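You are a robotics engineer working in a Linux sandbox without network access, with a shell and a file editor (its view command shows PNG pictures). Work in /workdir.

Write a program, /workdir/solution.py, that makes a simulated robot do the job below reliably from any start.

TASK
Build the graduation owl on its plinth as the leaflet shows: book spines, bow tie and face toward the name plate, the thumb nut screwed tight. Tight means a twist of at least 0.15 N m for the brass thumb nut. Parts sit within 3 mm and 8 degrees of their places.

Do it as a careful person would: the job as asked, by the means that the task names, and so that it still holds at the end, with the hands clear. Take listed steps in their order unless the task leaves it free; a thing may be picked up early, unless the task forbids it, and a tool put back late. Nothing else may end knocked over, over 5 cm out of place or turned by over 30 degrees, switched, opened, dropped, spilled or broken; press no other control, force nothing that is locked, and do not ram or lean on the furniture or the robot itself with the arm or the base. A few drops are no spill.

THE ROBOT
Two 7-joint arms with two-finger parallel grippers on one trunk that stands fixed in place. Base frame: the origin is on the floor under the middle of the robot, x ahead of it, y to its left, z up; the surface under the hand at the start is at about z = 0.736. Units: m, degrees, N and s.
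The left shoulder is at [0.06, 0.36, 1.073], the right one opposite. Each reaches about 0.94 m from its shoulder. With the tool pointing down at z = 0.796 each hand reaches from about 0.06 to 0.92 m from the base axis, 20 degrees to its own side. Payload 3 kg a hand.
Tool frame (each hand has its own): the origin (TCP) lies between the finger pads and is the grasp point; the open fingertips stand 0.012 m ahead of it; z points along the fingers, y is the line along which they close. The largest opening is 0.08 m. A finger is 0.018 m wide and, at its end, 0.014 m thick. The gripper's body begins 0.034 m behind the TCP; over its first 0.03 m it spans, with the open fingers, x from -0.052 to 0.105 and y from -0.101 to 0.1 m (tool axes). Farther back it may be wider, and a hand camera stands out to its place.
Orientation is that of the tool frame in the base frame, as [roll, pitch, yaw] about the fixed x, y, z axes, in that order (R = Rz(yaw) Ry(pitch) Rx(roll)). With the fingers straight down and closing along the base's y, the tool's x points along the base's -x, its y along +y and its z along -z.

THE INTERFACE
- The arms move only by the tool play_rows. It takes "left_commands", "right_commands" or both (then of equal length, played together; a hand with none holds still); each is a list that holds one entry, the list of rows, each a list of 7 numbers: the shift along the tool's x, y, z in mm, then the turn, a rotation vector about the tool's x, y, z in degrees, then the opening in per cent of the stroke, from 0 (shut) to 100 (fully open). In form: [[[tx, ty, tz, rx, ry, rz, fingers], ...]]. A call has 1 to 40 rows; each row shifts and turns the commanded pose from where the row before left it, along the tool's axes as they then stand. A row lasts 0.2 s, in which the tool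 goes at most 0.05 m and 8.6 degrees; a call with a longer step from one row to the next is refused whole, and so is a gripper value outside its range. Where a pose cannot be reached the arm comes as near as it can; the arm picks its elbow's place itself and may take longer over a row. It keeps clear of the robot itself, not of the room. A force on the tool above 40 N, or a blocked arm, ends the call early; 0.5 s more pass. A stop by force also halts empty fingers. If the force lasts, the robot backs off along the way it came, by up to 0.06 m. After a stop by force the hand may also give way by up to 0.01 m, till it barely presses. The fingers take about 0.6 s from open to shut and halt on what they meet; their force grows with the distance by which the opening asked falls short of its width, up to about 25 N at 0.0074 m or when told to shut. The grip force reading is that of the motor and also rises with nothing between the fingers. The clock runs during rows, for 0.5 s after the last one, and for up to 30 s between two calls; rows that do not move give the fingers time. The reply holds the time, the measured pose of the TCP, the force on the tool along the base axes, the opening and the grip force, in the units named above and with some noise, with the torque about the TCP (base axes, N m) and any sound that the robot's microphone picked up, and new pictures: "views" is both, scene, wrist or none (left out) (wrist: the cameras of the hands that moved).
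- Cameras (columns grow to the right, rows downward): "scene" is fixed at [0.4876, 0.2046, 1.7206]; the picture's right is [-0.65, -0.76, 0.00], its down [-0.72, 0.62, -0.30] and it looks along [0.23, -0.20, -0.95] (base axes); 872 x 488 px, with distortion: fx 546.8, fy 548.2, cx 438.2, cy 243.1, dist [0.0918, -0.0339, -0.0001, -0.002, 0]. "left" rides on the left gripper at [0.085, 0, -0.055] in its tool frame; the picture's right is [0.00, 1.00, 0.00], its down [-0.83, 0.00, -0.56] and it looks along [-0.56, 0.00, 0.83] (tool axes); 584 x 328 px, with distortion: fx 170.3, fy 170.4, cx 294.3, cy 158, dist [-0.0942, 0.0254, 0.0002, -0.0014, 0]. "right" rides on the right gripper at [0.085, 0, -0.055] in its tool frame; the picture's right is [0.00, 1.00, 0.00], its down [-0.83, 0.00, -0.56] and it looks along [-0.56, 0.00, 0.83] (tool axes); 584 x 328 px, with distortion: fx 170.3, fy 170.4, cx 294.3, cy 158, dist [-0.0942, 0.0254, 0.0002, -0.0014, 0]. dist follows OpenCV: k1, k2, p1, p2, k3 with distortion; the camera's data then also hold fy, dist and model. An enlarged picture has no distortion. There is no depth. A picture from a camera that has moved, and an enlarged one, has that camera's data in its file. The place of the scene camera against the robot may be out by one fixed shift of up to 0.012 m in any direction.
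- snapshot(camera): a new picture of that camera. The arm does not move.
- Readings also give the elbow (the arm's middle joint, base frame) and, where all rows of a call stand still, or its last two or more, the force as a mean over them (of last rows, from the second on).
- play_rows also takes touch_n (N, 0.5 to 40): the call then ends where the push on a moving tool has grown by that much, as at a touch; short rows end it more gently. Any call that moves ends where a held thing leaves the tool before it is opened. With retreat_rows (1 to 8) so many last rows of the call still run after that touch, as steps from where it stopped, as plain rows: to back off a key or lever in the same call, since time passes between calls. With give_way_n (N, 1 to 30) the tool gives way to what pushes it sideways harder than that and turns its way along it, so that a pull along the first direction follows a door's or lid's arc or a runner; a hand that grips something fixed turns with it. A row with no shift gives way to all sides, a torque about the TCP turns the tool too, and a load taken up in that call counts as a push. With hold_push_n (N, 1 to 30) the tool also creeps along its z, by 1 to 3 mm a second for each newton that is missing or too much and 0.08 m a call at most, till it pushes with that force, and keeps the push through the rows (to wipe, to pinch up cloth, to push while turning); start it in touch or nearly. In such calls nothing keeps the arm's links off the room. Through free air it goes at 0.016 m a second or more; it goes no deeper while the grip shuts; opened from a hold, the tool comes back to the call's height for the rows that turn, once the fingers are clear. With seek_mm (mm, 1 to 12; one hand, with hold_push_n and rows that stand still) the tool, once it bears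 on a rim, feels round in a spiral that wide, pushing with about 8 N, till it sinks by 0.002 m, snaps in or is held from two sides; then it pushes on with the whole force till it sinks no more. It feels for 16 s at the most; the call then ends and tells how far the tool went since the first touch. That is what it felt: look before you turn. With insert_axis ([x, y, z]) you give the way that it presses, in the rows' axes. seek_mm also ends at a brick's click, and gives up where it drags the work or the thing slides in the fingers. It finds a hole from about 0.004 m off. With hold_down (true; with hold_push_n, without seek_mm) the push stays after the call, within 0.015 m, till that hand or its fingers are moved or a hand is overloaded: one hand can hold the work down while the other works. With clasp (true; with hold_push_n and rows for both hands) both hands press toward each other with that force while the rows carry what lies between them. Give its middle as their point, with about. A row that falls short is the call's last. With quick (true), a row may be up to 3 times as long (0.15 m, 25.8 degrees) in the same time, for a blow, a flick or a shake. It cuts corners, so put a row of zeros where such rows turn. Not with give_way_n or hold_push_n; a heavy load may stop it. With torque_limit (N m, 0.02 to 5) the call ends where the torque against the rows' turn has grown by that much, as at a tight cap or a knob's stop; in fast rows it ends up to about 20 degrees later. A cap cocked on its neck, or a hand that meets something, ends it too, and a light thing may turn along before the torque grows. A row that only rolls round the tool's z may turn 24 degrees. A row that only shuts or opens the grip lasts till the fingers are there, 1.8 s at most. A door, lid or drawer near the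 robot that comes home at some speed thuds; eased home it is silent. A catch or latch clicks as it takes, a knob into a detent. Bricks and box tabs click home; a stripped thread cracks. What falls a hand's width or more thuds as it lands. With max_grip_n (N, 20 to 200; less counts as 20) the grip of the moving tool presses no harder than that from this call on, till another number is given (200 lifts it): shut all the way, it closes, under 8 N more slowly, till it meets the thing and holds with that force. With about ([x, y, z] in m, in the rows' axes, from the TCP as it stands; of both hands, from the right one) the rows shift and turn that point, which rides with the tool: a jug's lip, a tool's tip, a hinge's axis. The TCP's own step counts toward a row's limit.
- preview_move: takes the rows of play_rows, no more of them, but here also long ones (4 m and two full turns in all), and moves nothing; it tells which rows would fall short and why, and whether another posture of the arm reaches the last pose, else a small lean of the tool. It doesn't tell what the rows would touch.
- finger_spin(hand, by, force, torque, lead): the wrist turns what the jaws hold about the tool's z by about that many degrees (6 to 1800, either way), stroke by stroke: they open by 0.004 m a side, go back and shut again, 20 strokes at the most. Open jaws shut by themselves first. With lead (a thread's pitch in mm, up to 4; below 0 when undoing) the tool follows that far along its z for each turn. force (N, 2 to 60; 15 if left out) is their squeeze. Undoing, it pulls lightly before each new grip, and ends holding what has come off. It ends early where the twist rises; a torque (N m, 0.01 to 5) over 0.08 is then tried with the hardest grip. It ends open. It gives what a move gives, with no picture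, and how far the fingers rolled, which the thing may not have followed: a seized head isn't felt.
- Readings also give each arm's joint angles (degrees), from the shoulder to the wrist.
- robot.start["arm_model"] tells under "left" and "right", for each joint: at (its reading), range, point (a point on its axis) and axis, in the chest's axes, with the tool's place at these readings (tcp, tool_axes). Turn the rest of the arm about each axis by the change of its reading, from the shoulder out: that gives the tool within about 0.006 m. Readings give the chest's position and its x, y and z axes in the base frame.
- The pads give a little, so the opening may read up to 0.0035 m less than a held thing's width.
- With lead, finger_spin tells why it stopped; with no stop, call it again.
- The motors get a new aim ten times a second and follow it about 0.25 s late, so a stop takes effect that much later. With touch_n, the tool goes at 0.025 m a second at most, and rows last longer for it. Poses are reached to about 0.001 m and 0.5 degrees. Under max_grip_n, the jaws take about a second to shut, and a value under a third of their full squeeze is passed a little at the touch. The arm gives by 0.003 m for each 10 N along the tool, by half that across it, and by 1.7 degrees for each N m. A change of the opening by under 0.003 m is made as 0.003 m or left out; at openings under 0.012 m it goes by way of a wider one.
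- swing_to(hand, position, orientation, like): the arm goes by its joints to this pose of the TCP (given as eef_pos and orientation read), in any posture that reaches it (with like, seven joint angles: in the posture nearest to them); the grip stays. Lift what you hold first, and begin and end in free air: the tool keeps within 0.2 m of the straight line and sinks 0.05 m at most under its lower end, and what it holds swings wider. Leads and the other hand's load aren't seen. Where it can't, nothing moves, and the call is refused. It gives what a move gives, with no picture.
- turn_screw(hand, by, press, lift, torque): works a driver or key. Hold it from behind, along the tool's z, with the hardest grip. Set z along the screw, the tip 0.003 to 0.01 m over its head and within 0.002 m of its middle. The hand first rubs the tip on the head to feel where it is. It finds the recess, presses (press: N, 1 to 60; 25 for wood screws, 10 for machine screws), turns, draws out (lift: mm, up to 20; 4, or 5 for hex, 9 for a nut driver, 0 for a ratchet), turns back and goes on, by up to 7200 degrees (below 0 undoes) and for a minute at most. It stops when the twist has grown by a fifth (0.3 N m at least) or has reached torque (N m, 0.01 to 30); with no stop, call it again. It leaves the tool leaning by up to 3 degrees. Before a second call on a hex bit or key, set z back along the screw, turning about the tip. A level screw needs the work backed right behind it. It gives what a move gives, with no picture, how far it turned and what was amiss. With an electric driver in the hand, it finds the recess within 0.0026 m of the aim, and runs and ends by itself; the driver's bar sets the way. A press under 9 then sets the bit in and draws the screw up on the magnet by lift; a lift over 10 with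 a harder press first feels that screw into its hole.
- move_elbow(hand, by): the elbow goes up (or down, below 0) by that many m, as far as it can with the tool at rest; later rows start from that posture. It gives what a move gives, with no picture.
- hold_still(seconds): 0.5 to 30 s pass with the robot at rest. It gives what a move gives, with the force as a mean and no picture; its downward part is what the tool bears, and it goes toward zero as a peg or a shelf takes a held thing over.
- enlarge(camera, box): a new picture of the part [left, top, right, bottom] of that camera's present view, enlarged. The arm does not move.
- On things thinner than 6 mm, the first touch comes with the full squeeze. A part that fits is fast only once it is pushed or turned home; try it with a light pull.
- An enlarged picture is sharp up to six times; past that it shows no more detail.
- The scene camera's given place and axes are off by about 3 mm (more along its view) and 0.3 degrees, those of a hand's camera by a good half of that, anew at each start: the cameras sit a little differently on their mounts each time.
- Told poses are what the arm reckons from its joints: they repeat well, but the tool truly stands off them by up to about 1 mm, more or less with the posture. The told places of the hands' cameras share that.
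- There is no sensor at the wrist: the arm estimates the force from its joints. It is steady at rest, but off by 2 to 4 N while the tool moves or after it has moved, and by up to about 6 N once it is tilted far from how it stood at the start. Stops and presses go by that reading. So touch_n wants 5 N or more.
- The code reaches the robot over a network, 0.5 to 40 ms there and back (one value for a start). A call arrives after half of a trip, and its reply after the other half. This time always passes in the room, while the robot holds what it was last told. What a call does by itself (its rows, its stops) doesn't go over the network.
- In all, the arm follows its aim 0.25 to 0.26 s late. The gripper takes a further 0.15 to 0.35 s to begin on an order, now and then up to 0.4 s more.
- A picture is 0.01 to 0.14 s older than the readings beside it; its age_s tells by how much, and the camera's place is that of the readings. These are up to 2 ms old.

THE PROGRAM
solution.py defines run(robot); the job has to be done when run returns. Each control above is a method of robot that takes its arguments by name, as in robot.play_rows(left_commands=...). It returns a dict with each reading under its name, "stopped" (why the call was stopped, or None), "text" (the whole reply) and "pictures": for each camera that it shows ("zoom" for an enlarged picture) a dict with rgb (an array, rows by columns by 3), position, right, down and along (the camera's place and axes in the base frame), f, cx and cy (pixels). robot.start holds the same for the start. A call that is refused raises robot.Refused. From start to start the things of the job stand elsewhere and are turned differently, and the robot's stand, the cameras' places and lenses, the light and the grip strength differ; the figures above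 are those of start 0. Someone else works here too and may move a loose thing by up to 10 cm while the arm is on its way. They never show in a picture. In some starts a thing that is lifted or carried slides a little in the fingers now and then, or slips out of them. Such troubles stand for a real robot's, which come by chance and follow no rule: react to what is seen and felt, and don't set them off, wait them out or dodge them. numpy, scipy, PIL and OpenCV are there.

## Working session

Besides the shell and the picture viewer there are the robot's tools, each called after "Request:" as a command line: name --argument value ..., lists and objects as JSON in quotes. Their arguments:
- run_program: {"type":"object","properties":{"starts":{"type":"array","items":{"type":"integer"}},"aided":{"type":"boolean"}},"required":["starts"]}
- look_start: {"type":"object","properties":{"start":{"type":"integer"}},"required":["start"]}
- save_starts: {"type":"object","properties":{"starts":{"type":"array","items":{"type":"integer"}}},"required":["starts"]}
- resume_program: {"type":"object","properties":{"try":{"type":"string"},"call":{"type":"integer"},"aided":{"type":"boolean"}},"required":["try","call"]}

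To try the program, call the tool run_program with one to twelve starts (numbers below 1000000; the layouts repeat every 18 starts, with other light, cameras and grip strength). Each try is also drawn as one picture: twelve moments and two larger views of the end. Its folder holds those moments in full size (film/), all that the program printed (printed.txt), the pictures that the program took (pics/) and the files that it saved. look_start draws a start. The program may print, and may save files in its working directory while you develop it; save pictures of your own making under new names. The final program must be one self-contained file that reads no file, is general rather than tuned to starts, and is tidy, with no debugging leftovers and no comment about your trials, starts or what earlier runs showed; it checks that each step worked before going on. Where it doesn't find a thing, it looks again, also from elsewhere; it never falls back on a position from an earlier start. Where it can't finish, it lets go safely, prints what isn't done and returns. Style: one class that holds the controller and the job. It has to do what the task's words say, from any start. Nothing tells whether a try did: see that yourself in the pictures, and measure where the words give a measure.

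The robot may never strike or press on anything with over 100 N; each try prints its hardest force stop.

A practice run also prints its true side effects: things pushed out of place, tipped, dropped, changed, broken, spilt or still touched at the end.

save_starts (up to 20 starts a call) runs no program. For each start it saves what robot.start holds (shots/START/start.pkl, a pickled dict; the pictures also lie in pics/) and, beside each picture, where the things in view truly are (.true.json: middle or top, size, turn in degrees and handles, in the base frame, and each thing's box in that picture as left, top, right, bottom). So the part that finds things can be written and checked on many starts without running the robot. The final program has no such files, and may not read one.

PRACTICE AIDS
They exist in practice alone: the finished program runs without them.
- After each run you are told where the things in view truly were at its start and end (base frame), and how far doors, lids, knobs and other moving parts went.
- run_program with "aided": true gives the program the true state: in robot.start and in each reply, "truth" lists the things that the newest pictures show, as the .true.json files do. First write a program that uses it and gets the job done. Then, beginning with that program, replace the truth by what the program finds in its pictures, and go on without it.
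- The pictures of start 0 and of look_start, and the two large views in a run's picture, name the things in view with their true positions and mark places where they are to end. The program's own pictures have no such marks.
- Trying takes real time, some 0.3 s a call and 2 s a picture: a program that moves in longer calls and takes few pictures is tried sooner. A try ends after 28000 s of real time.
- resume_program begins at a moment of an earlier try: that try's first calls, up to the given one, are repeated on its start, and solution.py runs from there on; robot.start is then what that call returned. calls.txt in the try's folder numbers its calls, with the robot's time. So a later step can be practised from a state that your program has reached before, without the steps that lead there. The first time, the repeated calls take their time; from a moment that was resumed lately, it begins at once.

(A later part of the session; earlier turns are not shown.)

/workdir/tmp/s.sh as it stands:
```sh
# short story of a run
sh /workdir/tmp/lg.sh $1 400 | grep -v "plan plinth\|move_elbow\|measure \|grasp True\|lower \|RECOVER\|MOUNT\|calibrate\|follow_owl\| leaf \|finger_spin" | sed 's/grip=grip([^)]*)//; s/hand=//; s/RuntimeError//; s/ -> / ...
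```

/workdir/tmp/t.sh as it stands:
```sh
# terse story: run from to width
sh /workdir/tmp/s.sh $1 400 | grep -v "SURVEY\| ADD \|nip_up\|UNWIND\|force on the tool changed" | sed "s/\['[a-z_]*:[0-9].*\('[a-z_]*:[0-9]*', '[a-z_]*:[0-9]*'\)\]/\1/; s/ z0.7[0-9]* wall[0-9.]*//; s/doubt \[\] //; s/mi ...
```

```bash
cd /workdir && sed -n 520,860p src/f_job.py
```

```text
            self.travel(hand, tools[best])
            for mark in marks:
                views.append(self.zoom(hand, placed(self.known[name], mark)))
                views[-1].screens.append((SHAPES[self.held.name], self.known[self.held.name]))
        self.measure(name, views, (3, 3, 2, 0.2, 0.2, 4))
        self.check_grasp()
        return views

    # ------------------------------------------------------------ planning

    def elbow_room(self, hand, tool, width, cloud):
        """What it costs to have the hand at a pose among other things, and how wide it may open there."""
        for cost, extra, margin in ((0, 14, 7), (2, 11, 4), (5, 8, 1.5)):
            if rise_needed(self.arm_at(hand, tool, width + extra), cloud, self.table.z - margin * MM, margin * MM) <= 0:
                return cost, width + extra
        return np.inf, width + extra

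    def fall(self, hand, tool, width, cloud):
        """How far above a pose the hand has to stop and let go, to keep clear."""
        return max(0, rise_needed([(PALM, tool)], cloud, self.table.z, 3 * MM), *(
            rise_needed(self.arm_at(hand, tool, opening), cloud, self.table.z, MM) for opening in (width, width + 12)))

    def contortion(self, hand, tool):
        """What it costs an arm to come down to a tool pose from its first posture; 0 if no joint nears its end."""
        model, over, best = self.arms[hand].model, at(z=100) @ tool, np.inf
        for way in swings(self.chest @ kinematics(model, np.array(model["at"]))[0], over):
            miss, spare, _ = rehearse(model, model["at"], inv(self.chest) @ [*way[::2], blend(over, tool, 0.5), tool])
            best = min(best, max(0, miss[-3:].max() / MM - 2) + max(0, 4 - spare[-3:, 3:].min()))
            if not best:
                break
        return best

    def free_spots(self, name, count):
        """Well spread, handy places on the bare table with room for a thing."""
        own = widen(relief([(SHAPES[name], self.known[name])]), 8 * MM) > 0
        taken = relief(self.single_out(name)[1]) > 0
        room = ndimage.distance_transform_edt((self.table.bare | own & (not self.held)) & ~taken) * CELL
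        merit = np.minimum(room, 0.09) - 0.25 * abs(GRID[..., 0] - 0.66) - 0.08 * abs(GRID[..., 1])
        needed, out = min(norm(np.ptp(SHAPES[name].corners, axis=0)[:2]) / 2, 0.05) + 12 * MM, self.exposure(GRID)
        merit = np.where((room > needed) & (out < 0.14), merit - 0.3 * out - np.maximum(out - 0.06, 0), -np.inf)
        spots = []
        while len(spots) < count and np.isfinite(merit.max()):
            spots.append(GRID[np.unravel_index(merit.argmax(), merit.shape)])
            merit[norm(GRID - spots[-1], axis=-1) < 0.08] = -np.inf
        return spots

    def stops(self, name):
        """Places where a part may be put down to be gripped anew, and what each costs."""
        wing, upright = "wing" in name, RESTS[name][-2:] if name == "tassel" else RESTS[name][:1]
        rests = list(zip(RESTS[name][1:], (3, 2)) if wing else zip(upright, (0, 0)))  # a wing: tab up or down
        places = [(self.known["stand"] @ at(0, -30, 58) @ hook, 1) for hook in HOOKS if wing and "stand" in self.known]
        places += [(place, price + 40 * self.exposure(spot)) for spot in self.free_spots(name, 5)
                   for rest, price in rests for place in turned_about(name, spot, self.table.z, [rest])[::2]]
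        return [place for place, _ in places], [price for _, price in places]

    def rate(self, grips, places):
        """For each place of a thing, each hand and each grip: the arm's effort there and on its way up."""
        places, poses = np.reshape(places, (-1, 4, 4)), np.array([grip.pose for grip in grips])
        lowest = np.transpose([(placed(grip.pose, hand_shape(min(80, round(grip.width + 8))).corners)
                                @ places[:, 2, :3].T).min(0) + places[:, 2, 3] for grip in grips])
        place, grip = np.nonzero(lowest > self.table.z)
        tools, costs = places[place] @ poses[grip], np.full((len(places), 2, len(grips)), np.inf)
        lifted = tools.copy()
        lifted[:, 2, 3] = self.table.z + (POST + 40) * MM
        for side, hand in enumerate(HANDS):
            costs[place, side, grip] = np.maximum(self.effort(hand, tools), self.effort(hand, lifted))
        return costs.reshape(len(places), 2 * len(grips))

    def plan(self, name, goals, grips=None):
        """The cheapest way to bring a thing to one of some poses: its cost and its first move.
        What hinders a grip at a place is worked out only once it lies on the cheapest route."""
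        held, cloud = self.held, self.cloud(name)
        grips = list(grips or clear_of_table(name, shift(z=-self.table.z) @ self.known[name]))
        grips += [Record(pose=inv(held.pose), width=held.width, cost=0)] if held else []
        options = [(hand, grip) for hand in HANDS for grip in grips]
        gripping = np.array([grip.cost + 3 * self.tried[hand, grip.pose.tobytes()] for hand, grip in options], float)
        places, checked = [self.known[name], *goals], set()
        costs = self.rate(grips, places) + UNCHECKED
        if held:
            costs[0] = [0 if hand == held.hand and grip is grips[-1] else np.inf for hand, grip in options]
            gripping[len(grips) - 1::len(grips)] = np.inf
            checked.add((0, costs[0].argmin()))
        ends, direct = 1 + len(goals), True
        while True:
            cost, route = cheapest_route(costs[0] + (0 if held else gripping), costs[ends:], costs[1:ends], gripping)
            if direct and cost > REGRIP + 3 * UNCHECKED:
                stops, prices = self.stops(name)
                costs = np.vstack([costs, self.rate(grips, stops) + np.reshape(prices, (-1, 1)) / 2 + UNCHECKED])
                places, direct = places + stops, False
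                continue
            if not np.isfinite(cost):
                return Record(cost=cost)
            visits = [0] + [ends + stop for _, stop in route[:-1]] + [1 + route[-1][1]]
            fresh = {(place, option) for k, (option, _) in enumerate(route) for place in visits[k:k + 2]} - checked
            if not fresh:
                hand, grip = options[route[0][0]]
                return Record(cost=cost, hand=hand, grip=grip, goal=places[visits[1]], last=len(route) == 1)
            for place, option in fresh:
                hand, grip = options[option]
                fits = held and grip is grips[-1] or slips_over(self.single_out(name)[0], places[place], grip)
                final = place < ends and places[place] is not places[0]
                costs[place, option] += (self.hindrance(name, places[place], hand, grip, cloud, final) - UNCHECKED
                                         if fits else np.inf)
            checked |= fresh

    def hindrance(self, name, place, hand, grip, cloud, final):
        """What the things around and the ends of the joints add to the cost of a grip on a thing at a place."""
        tool = place @ grip.pose
        if final and name == "nut" and tool[2, 2] > -0.997:
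            return np.inf
        if final and "wing" in name and not self.held:  # it turns a little as it is gripped: keep well off the post
            cloud = np.vstack([cloud, placed(self.known["plinth"], lathe([(10, 176), (8, POST + 6)]) * MM)])
        if final:
            fall = self.fall(hand, tool, grip.width, cloud) / MM
            cost = fall / FALLS.get(name, 3) if fall < LONGEST_FALLS.get(name, 70) - (0 if self.held else 2) else np.inf
        else:
            cost = self.elbow_room(hand, tool, grip.width, cloud)[0]
        if cost < 50:
            unseen = self.screened(hand, at(z=20) @ tool, name, at(z=20) @ place)
            cost += 20 * max(0, unseen - (0.4 if final and "wing" not in name else 0.1))
            cost += self.contortion(hand, tool) if self.effort(hand, tool) > 0.7 else 0
        return cost

    # ------------------------------------------------------------ handling

    def approach(self, name, hand, grip):
        """Looks at a thing and puts the open fingers round it, unless it is too far from where it was taken to be."""
        planned, views = self.known[name], []
        self.arms[hand].jaws = min(80, self.elbow_room(hand, planned @ grip.pose, grip.width, self.cloud(name))[1])
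        self.travel(hand, at(z=100) @ planned @ grip.pose)
        self.check_surroundings(hand, planned[:3, 3])
        slack = (4, 4, 2, 4, 4, 10) if "wing" in name or planned[2, 2] < 0.999 else (4, 4, 2, 0.5, 0.5, 10)
        views.append(self.close_up(hand, name))
        self.measure(name, views, slack, (-10, 0, 10))
        if not near(self.known[name], planned, 7 * MM, 15):
            return False
        self.travel(hand, at(z=45) @ self.known[name] @ grip.pose)
        views.append(self.close_up(hand, name))
        self.measure(name, views, slack, (-6, 0, 6))
        if grade(SHAPES[name], self.known[name], views[1:], self.things(name), (1, 1, 1, 1, 1, 2))[0] < FAINT:
            self.miss(name)
        self.note_resting(name, self.known[name])
        self.tried[hand, grip.pose.tobytes()] += 1
        if np.isinf(self.elbow_room(hand, at(z=1) @ self.known[name] @ grip.pose, grip.width, self.cloud(name))[0]):
            return False
        self.reach(hand, [at(z=height) @ self.known[name] @ grip.pose for height in (30, 0)], touch_n=TOUCH)
        return True

    def pick(self, name, hand, grip):
        """Grips a thing and lifts it."""
        if not self.approach(name, hand, grip):
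            return
        pose = self.known[name]
        self.squeeze(hand)
        self.handled.add(name)
        width, prior = self.opening(hand) + 1, inv(self.tool(hand)) @ pose
        if 3.5 < width < grip.width + 5:
            self.held = Record(name=name, hand=hand, width=width, prior=prior, pose=prior, quality=SURE)
        if not self.held or width < grip.width - 5:
            self.suspects.add(name)
            raise RuntimeError(f"the fingers did not close on the {name} as they should")
        self.table.bare |= widen(relief([(SHAPES[name], pose)], self.table.z + 5 * MM), 5 * MM) > 0
        self.reach(hand, [at(z=20) @ pose @ grip.pose], pace=8)
        self.check_grasp()

    def lower(self, goal, height, touch=TOUCH):
        """Brings the held thing gently to a height in millimetres over a pose, or till it touches.
        Gives the height that it got to."""
        self.follow(self.held.hand, [at(z=height) @ goal @ inv(self.held.pose)], touch_n=touch)
        return (self.known[self.held.name][2, 3] - goal[2, 3]) / MM

    def hover(self, goal, height):
        """Holds the thing in the hand exactly over a pose."""
        self.travel(self.held.hand, at(z=height + 6) @ goal @ inv(self.held.pose))
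        for _ in range(4):
            steady = self.check_grasp()
            self.reach(self.held.hand, [at(z=height) @ goal @ inv(self.held.pose)], pace=5)
            if steady:
                return

    def release(self, extra=11):
        """Opens the fingers by some millimetres and lifts the hand off the thing."""
        held, self.held = self.held, None
        self.set_jaws(held.hand, held.width + extra)
        self.reach(held.hand, [at(z=45) @ self.tool(held.hand)], pace=15)

    def put_down(self, goal):
        """Sets the held thing on the table, or a wing in the stand."""
        name = self.held.name
        if placed(goal, SHAPES[name].corners)[:, 2].min() > self.table.z + 8 * MM:
            return self.insert("stand", inv(self.known["stand"]) @ goal, HOOK_MARKS, 14, 8)
        self.hover(goal, 8)
        if self.lower(goal, 0) > 4:
            raise RuntimeError(f"something is in the way of the {name}")
        self.release()
        self.note(name, goal)

    def insert(self, base, seat, marks, entry, depth):
        """Lowers the held part to its seat on another thing. It meets that thing at a height entry
        over the seat, and has found its way in once it is lower by depth; both in millimetres.
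        The part stays in the hand if that, on a close look, has no room to set it down."""
        held = self.held
        for _ in range(3):
            self.sight(at(z=entry + 5) @ self.known[base] @ seat, base, marks)
            goal = self.known[base] @ seat
            self.hover(goal, entry + 4)
            stop = self.fall(held.hand, goal @ inv(held.pose), held.width, self.cloud(held.name)) / MM
            if stop >= LONGEST_FALLS.get(held.name, 70):
                return
            inside = max(entry - depth, stop)
            if self.lower(goal, inside) < inside + 2 and (
                    self.check_grasp() or matches(held.name, self.known[held.name], at(z=inside) @ goal, 2.5 * MM, 10)):
                if self.lower(goal, stop) > stop + 10:  # it binds till it has turned a little in the fingers
                    self.lower(goal, stop, 2 * TOUCH)
                self.release()
                self.known[held.name] = goal
                return
            self.reach(held.hand, [at(z=entry + 12) @ goal @ inv(held.pose)], pace=10)
        raise RuntimeError(f"the {held.name} does not go onto the {base}")

    def screw_on(self, seat):
        """Sets the held nut on the end of the thread and screws it down."""
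        self.sight(at(z=14) @ self.known["plinth"] @ seat, "plinth", POST_MARKS)
        goal = self.known["plinth"] @ seat
        self.hover(goal, 12)
        self.lower(goal, 6, 5)
        hand, self.held, self.known["nut"] = self.held.hand, None, goal
        self.tighten(hand)

    def tighten(self, hand):
        """Screws the nut between the fingers down, with the tassel in its place. It is tight once it has twice
        running borne the twist asked for without following: it forces the jaws apart or takes the owl along."""
        for tolerance in (3.5, 4, 5, 6.5):
            self.spin_down(hand)
            self.view_tassel(hand)
            if near(self.built["tassel"], OWL["tassel"], 5 * MM, tolerance):
                break
            self.straddle(hand, KNOB)
            self.spin(hand, by=-150, lead=-PITCH)
            self.straighten_tassel(hand)
            self.straddle(hand, KNOB)
        else:
            raise RuntimeError("the tassel does not stay in its place")
        signs, depth, seat = 0, PRESSES[0], self.built["tassel"]
        for _ in range(16):
            twist, spread = self.nip_up(hand, depth)
            firm = self.follow_owl(hand) > 8 or spread > 0.75
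            signs = (signs + 1) * (firm and twist > TWIST)
            depth, self.tight = PRESSES[1] if firm else depth, signs == 2
            dragged = rotvec(inv(self.built["tassel"]) @ seat)[2]
            if dragged > 3:
                self.rub_back(hand, min(1.4 * dragged, 10))
            if self.tight:
                return self.reach(hand, [at(z=35) @ self.tool(hand)], pace=15)
        raise RuntimeError("the nut does not get tight")

    def spin(self, hand, **how):
        """Spins the nut. The hand and the owl may creep over the table together as it does."""
        before = self.tool(hand)
        self.reading = self.robot.finger_spin(hand=hand, force=15, **how)
        self.arms[hand].aim, self.arms[hand].jaws = self.tool(hand), 36
        for name in ("plinth", "nut"):
            self.note(name, shift(*(self.tool(hand) - before)[:2, 3]) @ self.known[name])

    def spin_down(self, hand):
        """Spins the nut till its twist rises twice running or the owl turns along."""
        arm, stops = self.arms[hand], 0
        for _ in range(20):
            self.spin(hand, by=40 if stops else 450, torque=SNUG, lead=PITCH)
            stops = (stops + 1) * ("twist" in self.reading["text"])
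            if self.follow_owl(hand) > 30 or stops == 2:
                return
            over = (self.known["tassel"] @ KNOB - arm.aim)[:3, 3]
            self.follow(hand, [shift(*over) @ level(arm.aim @ DOWN) @ DOWN])
        raise RuntimeError("the nut does not come down the thread")

    def press_board(self, hand, stroke, depth):
        """Presses the owl to the table with the open fingertips on both sides of the tassel's cord, ready for a
        clockwise stroke. They lean, so that their ridges cannot catch under the nut. Gives the rows for one
        millimetre down and for one degree of the stroke."""
        middle = self.known["tassel"] @ at(z=14)
        strokes = [[middle @ turn(Z, yaw + side * stroke / 2) @ DOWN @ turn(Y, lean) for side in (1, -1)]
                   for yaw in (0, 180) for lean in (20, -20)]
        start = min(strokes, key=lambda ends: sum(min(self.effort(hand, end), 9) + self.best_way(hand, end)[0]
                                                  for end in ends))[0]
        sink, screw = np.kron(np.eye(2), -start[2, :3])
        self.travel(hand, at(z=25) @ start)
        self.reach(hand, [at(z=6) @ start], touch_n=TOUCH)
        self.follow(hand, [start], pace=4)
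        self.play(hand, [depth / 2 * sink] * 2)
        return sink, screw

    def nip_up(self, hand, depth):
        """Turns the nut on by one flat. Gives the twist felt and the millimetres by which it forced the jaws apart."""
        arm = self.arms[hand]
        sink, screw = self.press_board(hand, FLAT, depth)
        arm.jaws = 0
        self.play(hand, [STILL] * 3)
        torques, openings = [], [self.opening(hand)]
        for _ in range(5):
            self.play(hand, [FLAT / 10 * screw] * 2)
            torques.append(self.reading[hand + "_wrist_torque"][2])
            openings.append(self.opening(hand))
        arm.jaws = 36
        self.play(hand, [STILL] * 4)
        twist = max(torques) - self.reading[hand + "_wrist_torque"][2]
        self.play(hand, [-(depth + 8) * sink])
        arm.aim = self.tool(hand)
        return twist, np.diff(openings).clip(0).sum()

    def rub_back(self, hand, degrees):
        """Turns the mortarboard back, which the fingertips drag along within its play on the post."""
        arm = self.arms[hand]
        arm.jaws = 44
        sink, screw = self.press_board(hand, -degrees, PRESSES[2])
        self.play(hand, [-degrees / 4 * screw] * 4 + [STILL] * 2 + [-(PRESSES[2] + 8) * sink])
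        arm.aim, arm.jaws = self.tool(hand), 36
        self.follow_owl(hand)

    def straddle(self, hand, place):
        """Brings the open fingers down on both sides of a place on the tassel."""
        tools = [self.known["tassel"] @ place @ turn(Z, yaw) @ DOWN for yaw in (0, 180)]
        tool = min(tools, key=lambda tool: min(self.effort(hand, tool), 9) + self.best_way(hand, tool)[0])
        self.travel(hand, at(z=30) @ tool)
        self.reach(hand, [tool], touch_n=TOUCH)

    def view_tassel(self, hand):
        self.straddle(hand, at(25, 0, 55))
        self.follow_owl(hand)

    def straighten_tassel(self, hand):
        """Leads the tassel back to its place, with its knot loosely between the fingers."""
        self.view_tassel(hand)
        self.straddle(hand, at(3, 0, 4) @ KNOT)
        for opening in (23, 19, 15.5, 12):
            self.set_jaws(hand, opening)
        start, goal = self.known["tassel"], self.places("tassel")[0]
        hold = inv(start) @ self.arms[hand].aim
        self.reach(hand, [blend(start, goal, share / 4) @ hold for share in range(5)], pace=2)
        self.set_jaws(hand, 36)
        self.note("tassel", goal)
```

```bash
cd /workdir && sed -n 860,1134p src/f_job.py
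```

```text
        self.note("tassel", goal)

    def follow_owl(self, hand):
        """Measures the owl and its tassel anew under a hand at the nut. Gives the degrees that the owl has turned."""
        before, nut = self.known["plinth"], [(SHAPES["nut"], self.known["nut"])]
        views = [self.overview(hand, sharp=False), self.zoom(hand, placed(self.known["tassel"], lathe([(50, 0)]) * MM))]
        guess = sweep(self.owl, [before @ turn(Z, yaw) for yaw in range(0, 360, 5)], views, 8 * MM, nut)[0][1]
        guess = fit(self.owl, guess, views, (4, 4, 0.1, 0.1, 0.1, 5), nut, 6 * MM)[0]
        self.note("plinth", max(guess, guess @ turn(Z, 180), key=lambda pose: (  # it looks much alike both ways round
            agreement(self.owl, pose, views, nut, 70)[0] / MM ** 2 - gap(pose, before)[1])))
        self.note("plinth", level(fit(SHAPES["plinth"], self.known["plinth"], views, (0.3, 0.3, 0.1, 0.1, 0.1, 5),
                                      self.things("plinth"), 6 * MM)[0]))
        self.known["nut"] = self.known["plinth"] @ OWL["nut"]
        tassel = tassel_swing(level(self.known["tassel"]), views, self.things("tassel"))
        quality, seen = grade(SHAPES["tassel"], tassel, views, self.things("tassel"), (2, 2, 1, 0.1, 0.1, 4))
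        if quality > FOUND:
            x, y, _ = (inv(tassel) @ seen @ KNOT)[:3, 3]
            self.note("tassel", tassel @ turn(Z, np.degrees(np.arctan2(y, x))))
        return gap(before, self.known["plinth"])[1]

    def mount(self, goal):
        """Puts the held part in its place on the owl and checks it there, unless the hand has no room."""
        name, hand, seat = self.held.name, self.held.hand, inv(self.known["plinth"]) @ goal
        if "wing" in name:
            self.insert("body", inv(OWL["body"]) @ seat, SLOT_MARKS, 14, 8)
        elif name == "nut":
            self.screw_on(seat)
        else:
            self.insert("plinth", seat, POST_MARKS, POST - seat[2, 3] / MM, 27)
        if self.held:
            return
        self.measure(name, [self.close_up(hand, name)], (1, 1, 3, 3, 3, 5))
        if not self.accept(name):
            raise RuntimeError(f"the {name} does not sit in its place")

    def accept(self, name):
        """Counts a part as mounted if it was last seen in its place."""
        middle = shift(*SHAPES[name].middle * ("wing" in name))
        place = inv(self.known["plinth"]) @ self.known[name] @ middle
        for seat in self.seats[name]:
            if near(place, seat @ middle, 3.5 * MM, PLAY.get(name, 7)) and (self.tight or name != "nut"):
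                self.built[name] = seat
                self.note("plinth", self.known["plinth"])
                self.owl = owl_shape(self.built)
                return True
        return False

    def set_aside(self):
        """Lays the held thing on a free spot, turned so that it comes to lie well."""
        held, cloud = self.held, self.cloud(self.held.name)
        spots = [shift(*spot, self.table.z) @ turn(Z, yaw) for spot in self.free_spots(held.name, 8)
                 for yaw in range(0, 360, 30)]
        tools, costs = landings(held.name, held.pose)
        tools = np.reshape(spots, (-1, 1, 4, 4)) @ tools
        costs = costs + self.effort(held.hand, tools) + np.linspace(0, 3, len(spots))[:, None]
        for tool in tools[np.isfinite(costs)][np.argsort(costs[np.isfinite(costs)])]:
            if self.elbow_room(held.hand, tool, held.width + 9, cloud)[0] < 3 and not self.contortion(held.hand, tool):
                self.travel(held.hand, at(z=30) @ tool)
                self.lower(tool @ held.pose, 0, 6)
                self.release(20)
                return self.forget(held.name)
        raise RuntimeError(f"there is no room to lay the {held.name} down")

    def recover(self):
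        """Gets the hands clear and empty after a failed step."""
        for hand in HANDS:
            if not self.held and self.arms[hand].jaws < self.opening(hand) - 1:
                self.set_jaws(hand, self.opening(hand) + 10)
            if self.tool(hand)[2, 3] < HIGH - 0.06:
                self.follow(hand, [at(z=50) @ self.tool(hand)], pace=15)
        if self.held:
            self.set_aside()

    # ------------------------------------------------------------ the steps

    def bring(self, name, goals, limit=np.inf):
        """Gets a thing into a hand that can take it to one of the poses that goals() gives, by way of other
        places if it has to be gripped anew. Gives that pose, or None where the way costs more than a limit."""
        for _ in range(14):
            if name not in self.known:
                self.survey(name)
            if name not in self.known:
                raise RuntimeError(f"the {name} is not to be seen")
            move = self.plan(name, goals())
            if self.held and np.isinf(move.cost):
                self.set_aside()
            elif not self.held and move.cost >= limit:
                return None
            elif not self.held:
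                self.pick(name, move.hand, move.grip)
            elif move.last:
                return move.goal
            else:
                self.put_down(move.goal)
                limit -= REGRIP
        raise RuntimeError(f"the {name} could not be gripped well")

    def places(self, name):
        return [self.known["plinth"] @ seat for seat in self.seats[name]]

    def add(self, name):
        """Mounts a part; where that is awkward, other things are moved first."""
        if name in self.known:
            if name == "nut" and near(self.known[name], self.places(name)[0], 12 * MM, 180):
                move = self.plan(name, [self.known[name]], seating_grips(name))
                if np.isfinite(move.cost) and self.approach(name, move.hand, move.grip):
                    self.tighten(move.hand)
            if self.accept(name):
                return
        limit = AWKWARD
        for _ in range(8):
            goal = self.bring(name, lambda: self.places(name), limit)
            up = self.known[name][2]
            if goal is not None:
                self.mount(goal)
            elif np.isinf(limit) or max(up[2], up[0] * ("wing" in name)) < 0.85:
                self.fish_out(name)
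            elif not (self.clear_way(self.loose(name), name, self.places(name)) or self.bring_in_reach(name, "nut")):
                limit = np.inf
            if name in self.built:
                return
        raise RuntimeError(f"no grip takes the {name} to its place")

    def shift_to(self, name, goals):
        """Puts a thing at one of some poses on the table, if it can."""
        goal = self.bring(name, lambda: goals) if goals else None
        if goal is not None:
            self.put_down(goal)
        return goal is not None

    def loose(self, but):
        return [name for name in SEATS if name in self.known and name not in (but, *self.built)]

    def plan_without(self, others, name, goals, grips=None):
        """The plan for a part if some other things were not there."""
        known = dict(self.known)
        for other in others:
            self.forget(other)
        move = self.plan(name, goals, grips)
        self.known = known
        return move

    def arm_in(self, name, move):
        """The arm at the beginning and at the end of a move."""
        return [piece for pose in (self.known[name], move.goal)
                for piece in self.arm_at(move.hand, pose @ move.grip.pose, move.grip.width + 14)]

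    def clear_way(self, others, name, goals, grips=None):
        """Moves the one of some things that hinders a good grip on a part most. Tells whether it did."""
        move = self.plan_without(others, name, goals, grips)
        if move.cost >= (np.inf if grips else AWKWARD):
            return False
        arm = self.arm_in(name, move)
        others = [other for other in others if meets(arm, other, self.known[other], 7 * MM)]
        return any(self.shift_to(other, [place for place in self.stops(other)[0] if not meets(arm, other, place)])
                   for other in sorted(others, key=lambda other: self.plan_without([other], name, goals, grips).cost))

    def fish_out(self, name):
        """Picks up anyhow a part that has tipped over or is hemmed in, and lays it down better.
        Where no grip is free, a neighbour is moved away first."""
        goals, grips = [self.known[name]], list(makeshift_grips(name, self.known[name], self.table.z))
        move = self.plan(name, goals, grips)
        if np.isfinite(move.cost):
            self.pick(name, move.hand, move.grip)
        elif not self.clear_way(self.loose(name) + ["plinth"] * ("tassel" not in self.built), name, goals, grips):
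            raise RuntimeError(f"no grip is free on the {name}")
        if self.held:
            self.set_aside()

    def outlook(self, place, names, limit=np.inf):
        """What it would cost, up to a limit, to mount some parts in turn with the plinth at a place."""
        known, built, total = dict(self.known), dict(self.built), 0
        for name in names:
            if total < limit:
                self.note("plinth", place)
                cost = self.plan(name, self.places(name)).cost
                if cost > AWKWARD:  # it helps if only loose parts are in the way, or if it can at least be fetched
                    cost = min(cost, AWKWARD + self.plan_without(self.loose(name), name, self.places(name)).cost,
                               2 * AWKWARD + self.plan(name, [self.known[name]]).cost)
                total += min(cost, 3 * AWKWARD)
                self.built[name] = self.seats[name][0]
        self.known, self.built = known, built
        return total

    def haulage(self, place, cloud):
        """What it costs to carry the plinth to a place, by how far and high it goes and how cramped it is there."""
        here, form = self.known["plinth"], SHAPES["plinth"]
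        track = [(form, blend(here, place, share)) for share in np.linspace(0, 1, 7)]
        rise = rise_needed(track, cloud, self.table.z, 12 * MM)
        way, angle = gap(here, place)
        return (REGRIP + 200 * rise + 30 * way + angle / 60 + 60 * self.exposure(place[:3, 3])
                + 4 * (rise_needed([(form, place)], cloud, 0, 30 * MM) > 0))

    def bring_in_reach(self, *names):
        """Turns or moves the plinth by its post if that makes some parts much easier to mount. Tells whether it did."""
        if "tassel" in self.built:
            return False
        here, cloud = self.known["plinth"], self.cloud("plinth")
        names = [name for name in names if name in self.known and name not in self.built]
        spots = [here[:2, 3] - (back, 0) for back in (0, 0.02, 0.04)] + self.free_spots("plinth", 8)
        places = [place for spot in spots for place in turned_about("plinth", spot, self.table.z, RESTS["plinth"])]
        places = np.array([here] + [p for p in places if rise_needed([(SHAPES["plinth"], p)], cloud, 0, 8 * MM) <= 0])
        moving = np.array([0] + [self.haulage(place, cloud) for place in places[1:]])
        hopes, doubts, costs = moving.copy(), np.zeros(len(places)), np.full(len(places), np.inf)
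        for name in names:
            fetch = self.plan_without(["plinth", *self.loose(name)], name, [self.known[name]])
            arm = self.arm_in(name, fetch) if np.isfinite(fetch.cost) else []
            doubts += [15 * meets(arm, "plinth", place) for place in places]
            grips = seating_grips(name)
            ends = self.rate(grips, places @ self.seats[name][0]) + [grip.cost for grip in grips] * 2
            hopes += np.minimum((ends + np.minimum(self.rate(grips, self.known[name]), 8)).min(1), 100)
        best = 0
        for _ in range(11):
            cost = moving[best] + self.plan("plinth", [places[best]]).cost if best else 0
            costs[best] = cost + self.outlook(places[best], names, costs.min() - cost)
            doubts += min(costs[best] - hopes[best], 100) * (0.2 * near(places, places[best], 0.09, 360)
                                                             + 0.8 * near(places, places[best], 0.05, 40))
            untried = np.flatnonzero(np.isinf(costs) & (hopes + 6 < costs.min()))
            if not len(untried):
                break
            best = untried[np.argmin((hopes + doubts)[untried])]
        return bool(costs.argmin()) and self.shift_to("plinth", [places[costs.argmin()]])

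    def pair_wings(self, *wings):
        """Settles which wing goes to which side, and first."""
        if not all(wing in self.known for wing in wings):
            raise RuntimeError("a wing is not to be seen")
        costs = np.minimum([[self.plan(wing, [self.known["plinth"] @ seat]).cost for seat in SEATS[wing]]
                            for wing in wings], 100)
        sides = (0, 1) if np.trace(costs) <= np.trace(costs[::-1]) else (1, 0)
        order = np.argsort(costs[(0, 1), sides])
        self.known.update(zip(wings, [self.known[wings[k]] for k in order]))
        self.seats.update(zip(wings, [[SEATS["wing"][sides[k]]] for k in order]))

    def persist(self, step, *names):
        """Tries a step on some parts several times, with a new look at everything in between."""
        self.suspects.clear()
        self.tried.clear()
        self.setbacks.clear()
        for attempt in range(12):
            try:
                if attempt:
                    self.recover()
                    self.survey(*names)
                return step(*names)
            except Exception as trouble:
                print(f"Trouble: {trouble}.")
                self.setbacks += [self.heading] * bool(self.heading)
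        raise RuntimeError("a step failed too often")

    def withdraw(self):
        """Lays down what is still in a hand and takes both hands away."""
        with suppress(Exception):
            self.recover()
        for hand in HANDS:
            with suppress(Exception):
                self.park(hand)

    def build(self):
        parts = list(SEATS)
        with suppress(Exception):
            self.persist(self.survey, *parts)
            for number, name in enumerate(parts):
                if name == "wing":
                    self.persist(self.pair_wings, "wing", "second wing")
                if name in LOOK_AHEAD:
                    self.persist(self.bring_in_reach, *parts[number:number + LOOK_AHEAD[name]])
                self.persist(self.add, name)
        self.withdraw()
        missing = [name for name in parts if name not in self.built]
        print(f"Not done: {', '.join(missing)}." if missing else "The owl is built and its nut is tight.")


def run(robot):
    OwlBuilder(robot).build()
```

```bash
cd /workdir && sh tmp/t.sh 073_start5050 0 99999 190 | grep -n -i "nut\|FAIL" | head -50
```

```text
51:335 plan nut cost=0.00 right  L
64:440 plan nut cost=0.00 right  L
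70:467 plan nut cost=2.72 left  L
72:478 plan nut cost=0.00 left  L
74:489 follow FAILED left (584.2,225.9,958.7 y138.5 t179.5) aim (584.1,225.9,954.9 y138.5 t179.7)  [0.4, -1.0, -0.1]
76:493 follow FAILED left (584.6,225.8,953.6 y158.0 t179.5) aim (582.8,225.6,949.4 y158.0 t180.0)  [0.8, 0.8, 10.9]
77:569 RAISED ('the nut does not come down the thread') ['tighten:1891', 'spin_down:1932']
78:613 identify 6s doubt ['nut'] #124 q0.74
79:617 examine nut None 
80:666 identify 7s doubt ['nut'] #125 q0.71
81:671 examine nut None 
82:715 identify 6s doubt ['nut'] #126 q0.73
83:719 examine nut None 
84:768 identify 7s doubt ['nut'] #127 q0.68
85:773 examine nut None 
86:773 RAISED ('the nut is not to be seen') ['add:2109', 'bring:2080']
87:818 identify 6s doubt ['nut'] #128 q0.70
88:822 examine nut None 
89:871 identify 8s doubt ['nut'] #129 q0.66
90:876 examine nut None 
91:918 identify 6s doubt ['nut'] #130 q0.75
92:922 examine nut None 
93:973 identify 8s doubt ['nut'] #131 q0.69
94:978 examine nut #132 q0.76 (733.3,-623.5,747.1 y15.1 t36.6) err[139.6 -834.1 -18.0 y-4 T88]
95:978 plan nut cost=17.97 right  -
96:981 RAISED ('the nut is not where it was') 'measure:1600', 'miss:1589'
97:1024 identify 6s doubt ['nut'] #134 q0.71
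98:1030 examine nut None 
99:1081 identify 8s doubt ['nut'] #135 q0.68
100:1086 examine nut None 
101:1130 identify 6s doubt ['nut'] #136 q0.73
102:1134 examine nut None 
103:1183 identify 7s doubt ['nut'] #137 q0.71
104:1188 examine nut #138 q0.76 (735.5,-622.3,750.2 y63.0 t64.8) err[138.9 -833.8 -17.6 y-1 T88]
105:1188 plan nut cost=inf
106:1188 FISH_OUT nut
107:1188 plan nut cost=2.36 right  L
108:1193 plan nut cost=inf
109:1193 FISH_OUT nut
110:1193 plan nut cost=2.30 right  L
111:1198 plan nut cost=12.12 right  -
112:1203 plan nut cost=22.26 right  -
113:1208 plan nut cost=inf
114:1208 FISH_OUT nut
115:1208 plan nut cost=1.86 right  L
116:1213 plan nut cost=32.33 right  -
117:1220 RAISED ('the fingers did not close on the nut as they should') 'bring:2087', 'pick:1818'
118:1263 identify 7s doubt ['nut'] #151 q0.74
119:1267 examine nut None 
120:1318 identify 8s doubt ['nut'] #152 q0.67
```

```bash
cd /workdir && awk '$1>=466 && $1<=620' runs/073_start5050/log.txt | cut -c1-260 | head -90
```

```text
 467  736   measure tassel #117 q0.79 (584.6,224.6,928.4 y104.4 t0.4) moved [-0.2 -0.1  1.1 -0.3 -0.1 -2. ] err[-5.6 -3.4 1.3 y14 T0]
 467  736 ADD nut
 467  736  plan nut -> cost=2.72 hand=left grip=grip(z[-0. -0. -1.] x[ 1.   0.3 -0. ] at[ 0.   0.  14.5]) goal=(584.8,224.6,933.3 y123.3 t0.1) last=True 0s
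 470  745  measure nut #118 q1.75 (598.8,-104.3,746.7 y-10.5 t0.0) moved [ 0.7  0.6  1.2  0.  -0.  -9.4] err[0.8 -0.3 2.1 y1 T0]
 472  748  measure nut #119 q1.72 (598.8,-104.4,746.5 y-4.4 t0.1) moved [ 0.  -0.1 -0.2  0.  -0.1  6.1] err[0.8 -0.4 1.9 y-7 T0]
 478  756  grasp False #120 q1.68 moved [-0.3 -1.4 -0.7  0.2  0.1  0. ] (597.9,-104.1,766.2 y-4.4 t0.3) err[0.9 -0.2 1.6 y-7 T1] op23.0
 478  756  plan nut -> cost=0.00 hand=left grip=grip(z[ 0. -0. -1.] x[ 1.   0.3 -0. ] at[ 0.7 -0.3 13.5]) goal=(584.8,224.6,933.3 y123.3 t0.1) last=True 0s
 478  756  MOUNT (584.8,224.6,933.3 y123.3 t0.1)
 484  765   measure plinth #121 q1.37 (584.0,225.9,744.9 y123.5 t0.2) moved [-0.5  1.6 -0.4  0.3 -0.1  0.1] err[-0.7 -0.1 0.4 y0 T0]
 485  765   grasp False #122 q1.62 moved [ 0.5  0.2  2.5 -0.3 -0.3  0.1] (614.5,276.5,960.5 y123.5 t0.5) err[-1.6 -0.5 2.0 y7 T0] op23.0
 487  768   grasp True #123 q1.59 moved [-0.1 -0.3 -0.  -0.   0.1 -0.1] (583.7,224.7,951.6 y123.5 t0.3) err[-1.3 -0.3 1.0 y-7 T0] op23.0
 489  770    !! play_rows ["stopped in row 2 (left hand): the force on the tool changed by as much as was asked; the commanded pose now lies on the row's line, as far along as the tool got"] 
 489  770    follow FAILED left (584.2,225.9,958.7 y138.5 t179.5) aim (584.1,225.9,954.9 y138.5 t179.7) [21.2, 7.2, -6.8, 127.3, 0.5, 45.4, -27.4] [0.4, -1.0, -0.1]
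 489  770   lower 6 -> 9.77 4s
 489  770   TIGHTEN left
 490  804    !! finger_spin ['fingers rolled: 340.0', 'strokes: 3', 'stopped: the grip shut on nothing'] [15.8, 7.1, -1.4, 127.2, -0.4, 45.8, -7.4]
 492  804    follow_owl left -> 0.26 4s col0 hea1 mor0 tas-34 nut117 h97 T-34 err[-1.8 -0.2 0.4 y0 T0] (584.5,226.7,960.7 y158.0 t179.6)
 493  808    follow FAILED left (584.6,225.8,953.6 y158.0 t179.5) aim (582.8,225.6,949.4 y158.0 t180.0) [15.7, 7.6, -1.3, 127.8, -0.1, 44.2, -7.5] [0.8, 0.8, 10.9]
 494  811    !! finger_spin ['fingers rolled: 0.0', 'strokes: 0', 'stopped: the jaws are shut, and hold nothing'] [15.7, 7.3, -1.3, 128.0, -0.1, 44.3, -7.5]
 496  811    follow_owl left -> 0.05 4s col0 hea0 mor0 tas-35 nut114 h91 T-34 err[-1.8 -0.3 0.4 y0 T0] (583.8,226.6,954.3 y158.1 t179.5)
 498  818    !! finger_spin ['fingers rolled: 0.0', 'strokes: 0', 'stopped: the jaws are shut, and hold nothing'] [15.7, 7.4, -1.2, 127.8, -0.1, 44.7, -7.6]
 500  818    follow_owl left -> 0.02 4s col0 hea0 mor0 tas-35 nut114 h91 T-35 err[-1.8 -0.2 0.4 y0 T0] (582.8,225.4,954.4 y157.8 t179.7)
 502  835    !! finger_spin ['heard: thud', 'fingers rolled: 23.0', 'strokes: 2', 'stopped: the twist at the wrist rose to the torque asked for'] [13.7, 7.8, 0.6, 127.7, -0.5, 44.6, -30.4]
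 504  835    follow_owl left -> 0.59 3s col0 hea0 mor-1 tas-37 nut175 h-72 T-37 err[-0.8 0.2 0.4 y-0 T0] (583.2,226.9,951.6 y134.9 t179.6)
 506  852    !! finger_spin ['fingers rolled: 40.0', 'strokes: 2'] [9.8, 8.2, 4.6, 127.6, -1.1, 44.3, -80.4]
 508  852    follow_owl left -> 0.36 4s col0 hea0 mor0 tas-36 nut176 h-72 T-36 err[-0.5 0.6 0.4 y0 T0] (584.4,226.5,949.3 y84.5 t179.9)
 510  938    !! finger_spin ['fingers rolled: 250.0', 'strokes: 11', 'stopped: the twist at the wrist rose to the torque asked for'] [13.7, 8.2, 0.8, 127.4, 0.2, 44.7, 29.0]
 512  938    follow_owl left -> 1.40 4s col0 hea0 mor0 tas-36 nut175 h-72 T-36 err[-0.8 -1.2 0.4 y-0 T0] (583.8,224.3,949.4 y-165.3 t179.6)
 514  949    !! finger_spin ['fingers rolled: 40.0', 'strokes: 1'] [11.0, 8.0, 3.7, 127.9, -1.0, 44.2, -10.0]
 516  949    follow_owl left -> 1.08 4s col0 hea0 mor0 tas-36 nut176 h-72 T-36 err[-1.4 -0.2 0.4 y-0 T0] (582.9,224.0,949.7 y154.7 t179.8)
 518  976    !! finger_spin ['fingers rolled: 88.0', 'strokes: 4', 'stopped: the twist at the wrist rose to the torque asked for'] [4.0, 8.1, 10.5, 127.9, -2.1, 44.0, -99.6]
 520  976    follow_owl left -> 5.72 4s col0 hea0 mor0 tas-35 nut176 h-72 T-35 err[0.3 0.7 0.4 y0 T0] (583.1,224.6,949.3 y64.4 t179.9)
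 522  987    !! finger_spin ['fingers rolled: 40.0', 'strokes: 1'] [1.3, 8.2, 13.7, 127.9, -2.6, 44.1, -139.0]
 524  987    follow_owl left -> 0.33 3s col0 hea0 mor-1 tas-36 nut175 h-72 T-36 err[1.1 0.6 0.4 y-0 T0] (581.5,220.7,949.1 y24.3 t179.9)
 526 1068    !! finger_spin ['fingers rolled: 346.0', 'strokes: 11'] [0.8, 7.8, 14.3, 128.6, -2.4, 44.1, -122.0]
 528 1068    follow_owl left -> 3.10 4s col1 hea1 mor0 tas-34 nut176 h-72 T-36 err[1.1 0.8 0.4 y1 T0] (577.3,220.9,947.8 y41.3 t179.7)
 530 1120    !! finger_spin ['fingers rolled: 121.0', 'strokes: 7', 'stopped: the twist at the wrist rose to the torque asked for'] [3.7, 7.3, 11.4, 129.1, -2.9, 44.2, -74.6]
 532 1120    follow_owl left -> 4.33 4s col0 hea0 mor0 tas-34 nut176 h-72 T-34 err[0.4 0.4 0.4 y-1 T0] (574.6,223.2,947.7 y88.2 t179.2)
 534 1130    !! finger_spin ['fingers rolled: 40.0', 'strokes: 1'] [0.9, 7.1, 14.0, 129.3, -2.5, 44.0, -115.2]
 536 1130    follow_owl left -> 1.72 4s col0 hea0 mor0 tas-34 nut176 h-72 T-34 err[0.9 1.3 0.4 y-0 T0] (574.8,223.9,949.6 y48.2 t179.8)
 538 1190    !! finger_spin ['fingers rolled: 201.0', 'strokes: 8', 'stopped: the twist at the wrist rose to the torque asked for'] [5.5, 5.9, 9.1, 131.0, -0.8, 42.9, -27.8]
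 540 1190    follow_owl left -> 7.60 4s col0 hea0 mor0 tas-34 nut176 h-72 T-33 err[-1.2 0.1 0.4 y0 T0] (568.4,226.8,948.2 y137.0 t179.6)
 542 1200    !! finger_spin ['fingers rolled: 40.0', 'strokes: 1'] [3.6, 5.1, 11.0, 132.0, -1.5, 42.8, -67.5]
 544 1200    follow_owl left -> 0.12 3s col0 hea0 mor0 tas-33 nut176 h-72 T-33 err[-0.1 0.7 0.5 y0 T0] (564.2,228.8,949.4 y96.8 t179.7)
 546 1268    !! finger_spin ['fingers rolled: 275.0', 'strokes: 8'] [7.7, 5.8, 6.8, 131.1, -0.7, 43.5, 10.1]
 548 1268    follow_owl left -> 2.44 4s col0 hea0 mor0 tas-34 nut175 h-72 T-34 err[-0.6 -0.9 0.5 y-0 T0] (566.6,229.1,947.9 y175.2 t179.6)
 550 1346    !! finger_spin ['fingers rolled: 364.0', 'strokes: 11'] [7.2, 5.2, 7.3, 132.1, -0.8, 42.2, -0.1]
 552 1346    follow_owl left -> 0.84 4s col0 hea0 mor0 tas-34 nut176 h-72 T-34 err[-1.0 -0.1 0.5 y-0 T0] (564.8,229.3,948.0 y164.8 t179.5)
 554 1420    !! finger_spin ['fingers rolled: 370.0', 'strokes: 10'] [6.0, 5.0, 8.7, 131.9, -1.1, 43.0, -26.8]
 556 1420    follow_owl left -> 2.60 3s col0 hea0 mor0 tas-31 nut179 h-72 T-31 err[-0.4 0.4 0.5 y0 T0] (563.5,228.1,949.7 y137.7 t179.9)
 558 1458    !! finger_spin ['fingers rolled: 128.0', 'strokes: 6', 'stopped: the twist at the wrist rose to the torque asked for'] [2.9, 5.0, 11.8, 131.9, -1.7, 43.1, -94.5]
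 560 1458    follow_owl left -> 0.31 3s col0 hea0 mor0 tas-31 nut176 h-72 T-31 err[1.0 1.2 0.5 y0 T0] (563.4,227.8,949.8 y69.5 t179.9)
 562 1468    !! finger_spin ['fingers rolled: 40.0', 'strokes: 1'] [0.9, 5.2, 13.6, 131.7, -1.8, 43.2, -134.8]
 564 1468    follow_owl left -> 2.44 3s col0 hea0 mor0 tas-31 nut176 h-72 T-31 err[1.4 1.4 0.5 y-0 T0] (564.6,229.4,950.0 y29.4 t180.0)
 566 1541    !! finger_spin ['fingers rolled: 350.0', 'strokes: 10'] [1.4, 4.3, 13.0, 133.2, -1.4, 42.8, -123.8]
 568 1541    follow_owl left -> 6.18 3s col0 hea0 mor0 tas-28 nut176 h-72 T-28 err[1.2 0.9 0.5 y-0 T0] (557.4,232.6,947.8 y40.8 t179.9)
 569 1544    RAISED RuntimeError('the nut does not come down the thread') ['tighten:1891', 'spin_down:1932']
 569 1544 RECOVER
 570 1546 SURVEY nut
 597 1567  !! move_elbow ['right hand out of reach, approached as far as the arm can: row 1'] [-0.5, 27.9, 30.6, 88.6, -14.9, 67.6, 32.8]
 613 1571  identify 6s z0.7454 wall0.64 doubt ['nut'] missing [] #124 q0.74
 613 1571     leaf plin[1.2 0.9 0.5 y-0 T0] stan[-2.4 0.2 0.0 y2 T0] red [0.7 0.9 -0.0 y-0 T0] gree[0.7 -0.1 -0.0 y1 T0] blue[0.7 -0.1 -0.0 y1 T0] body[0.8 0.9 -0.0 y0 T0] head[1.0 0.5 -0.0 y-0 T0] mort[0.7 -0.1 -0.0 y-0 T0] tass[0.7 -0.0 0.0 y-0 T0] coll[0.1 
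 617 1587  examine nut  None 
```

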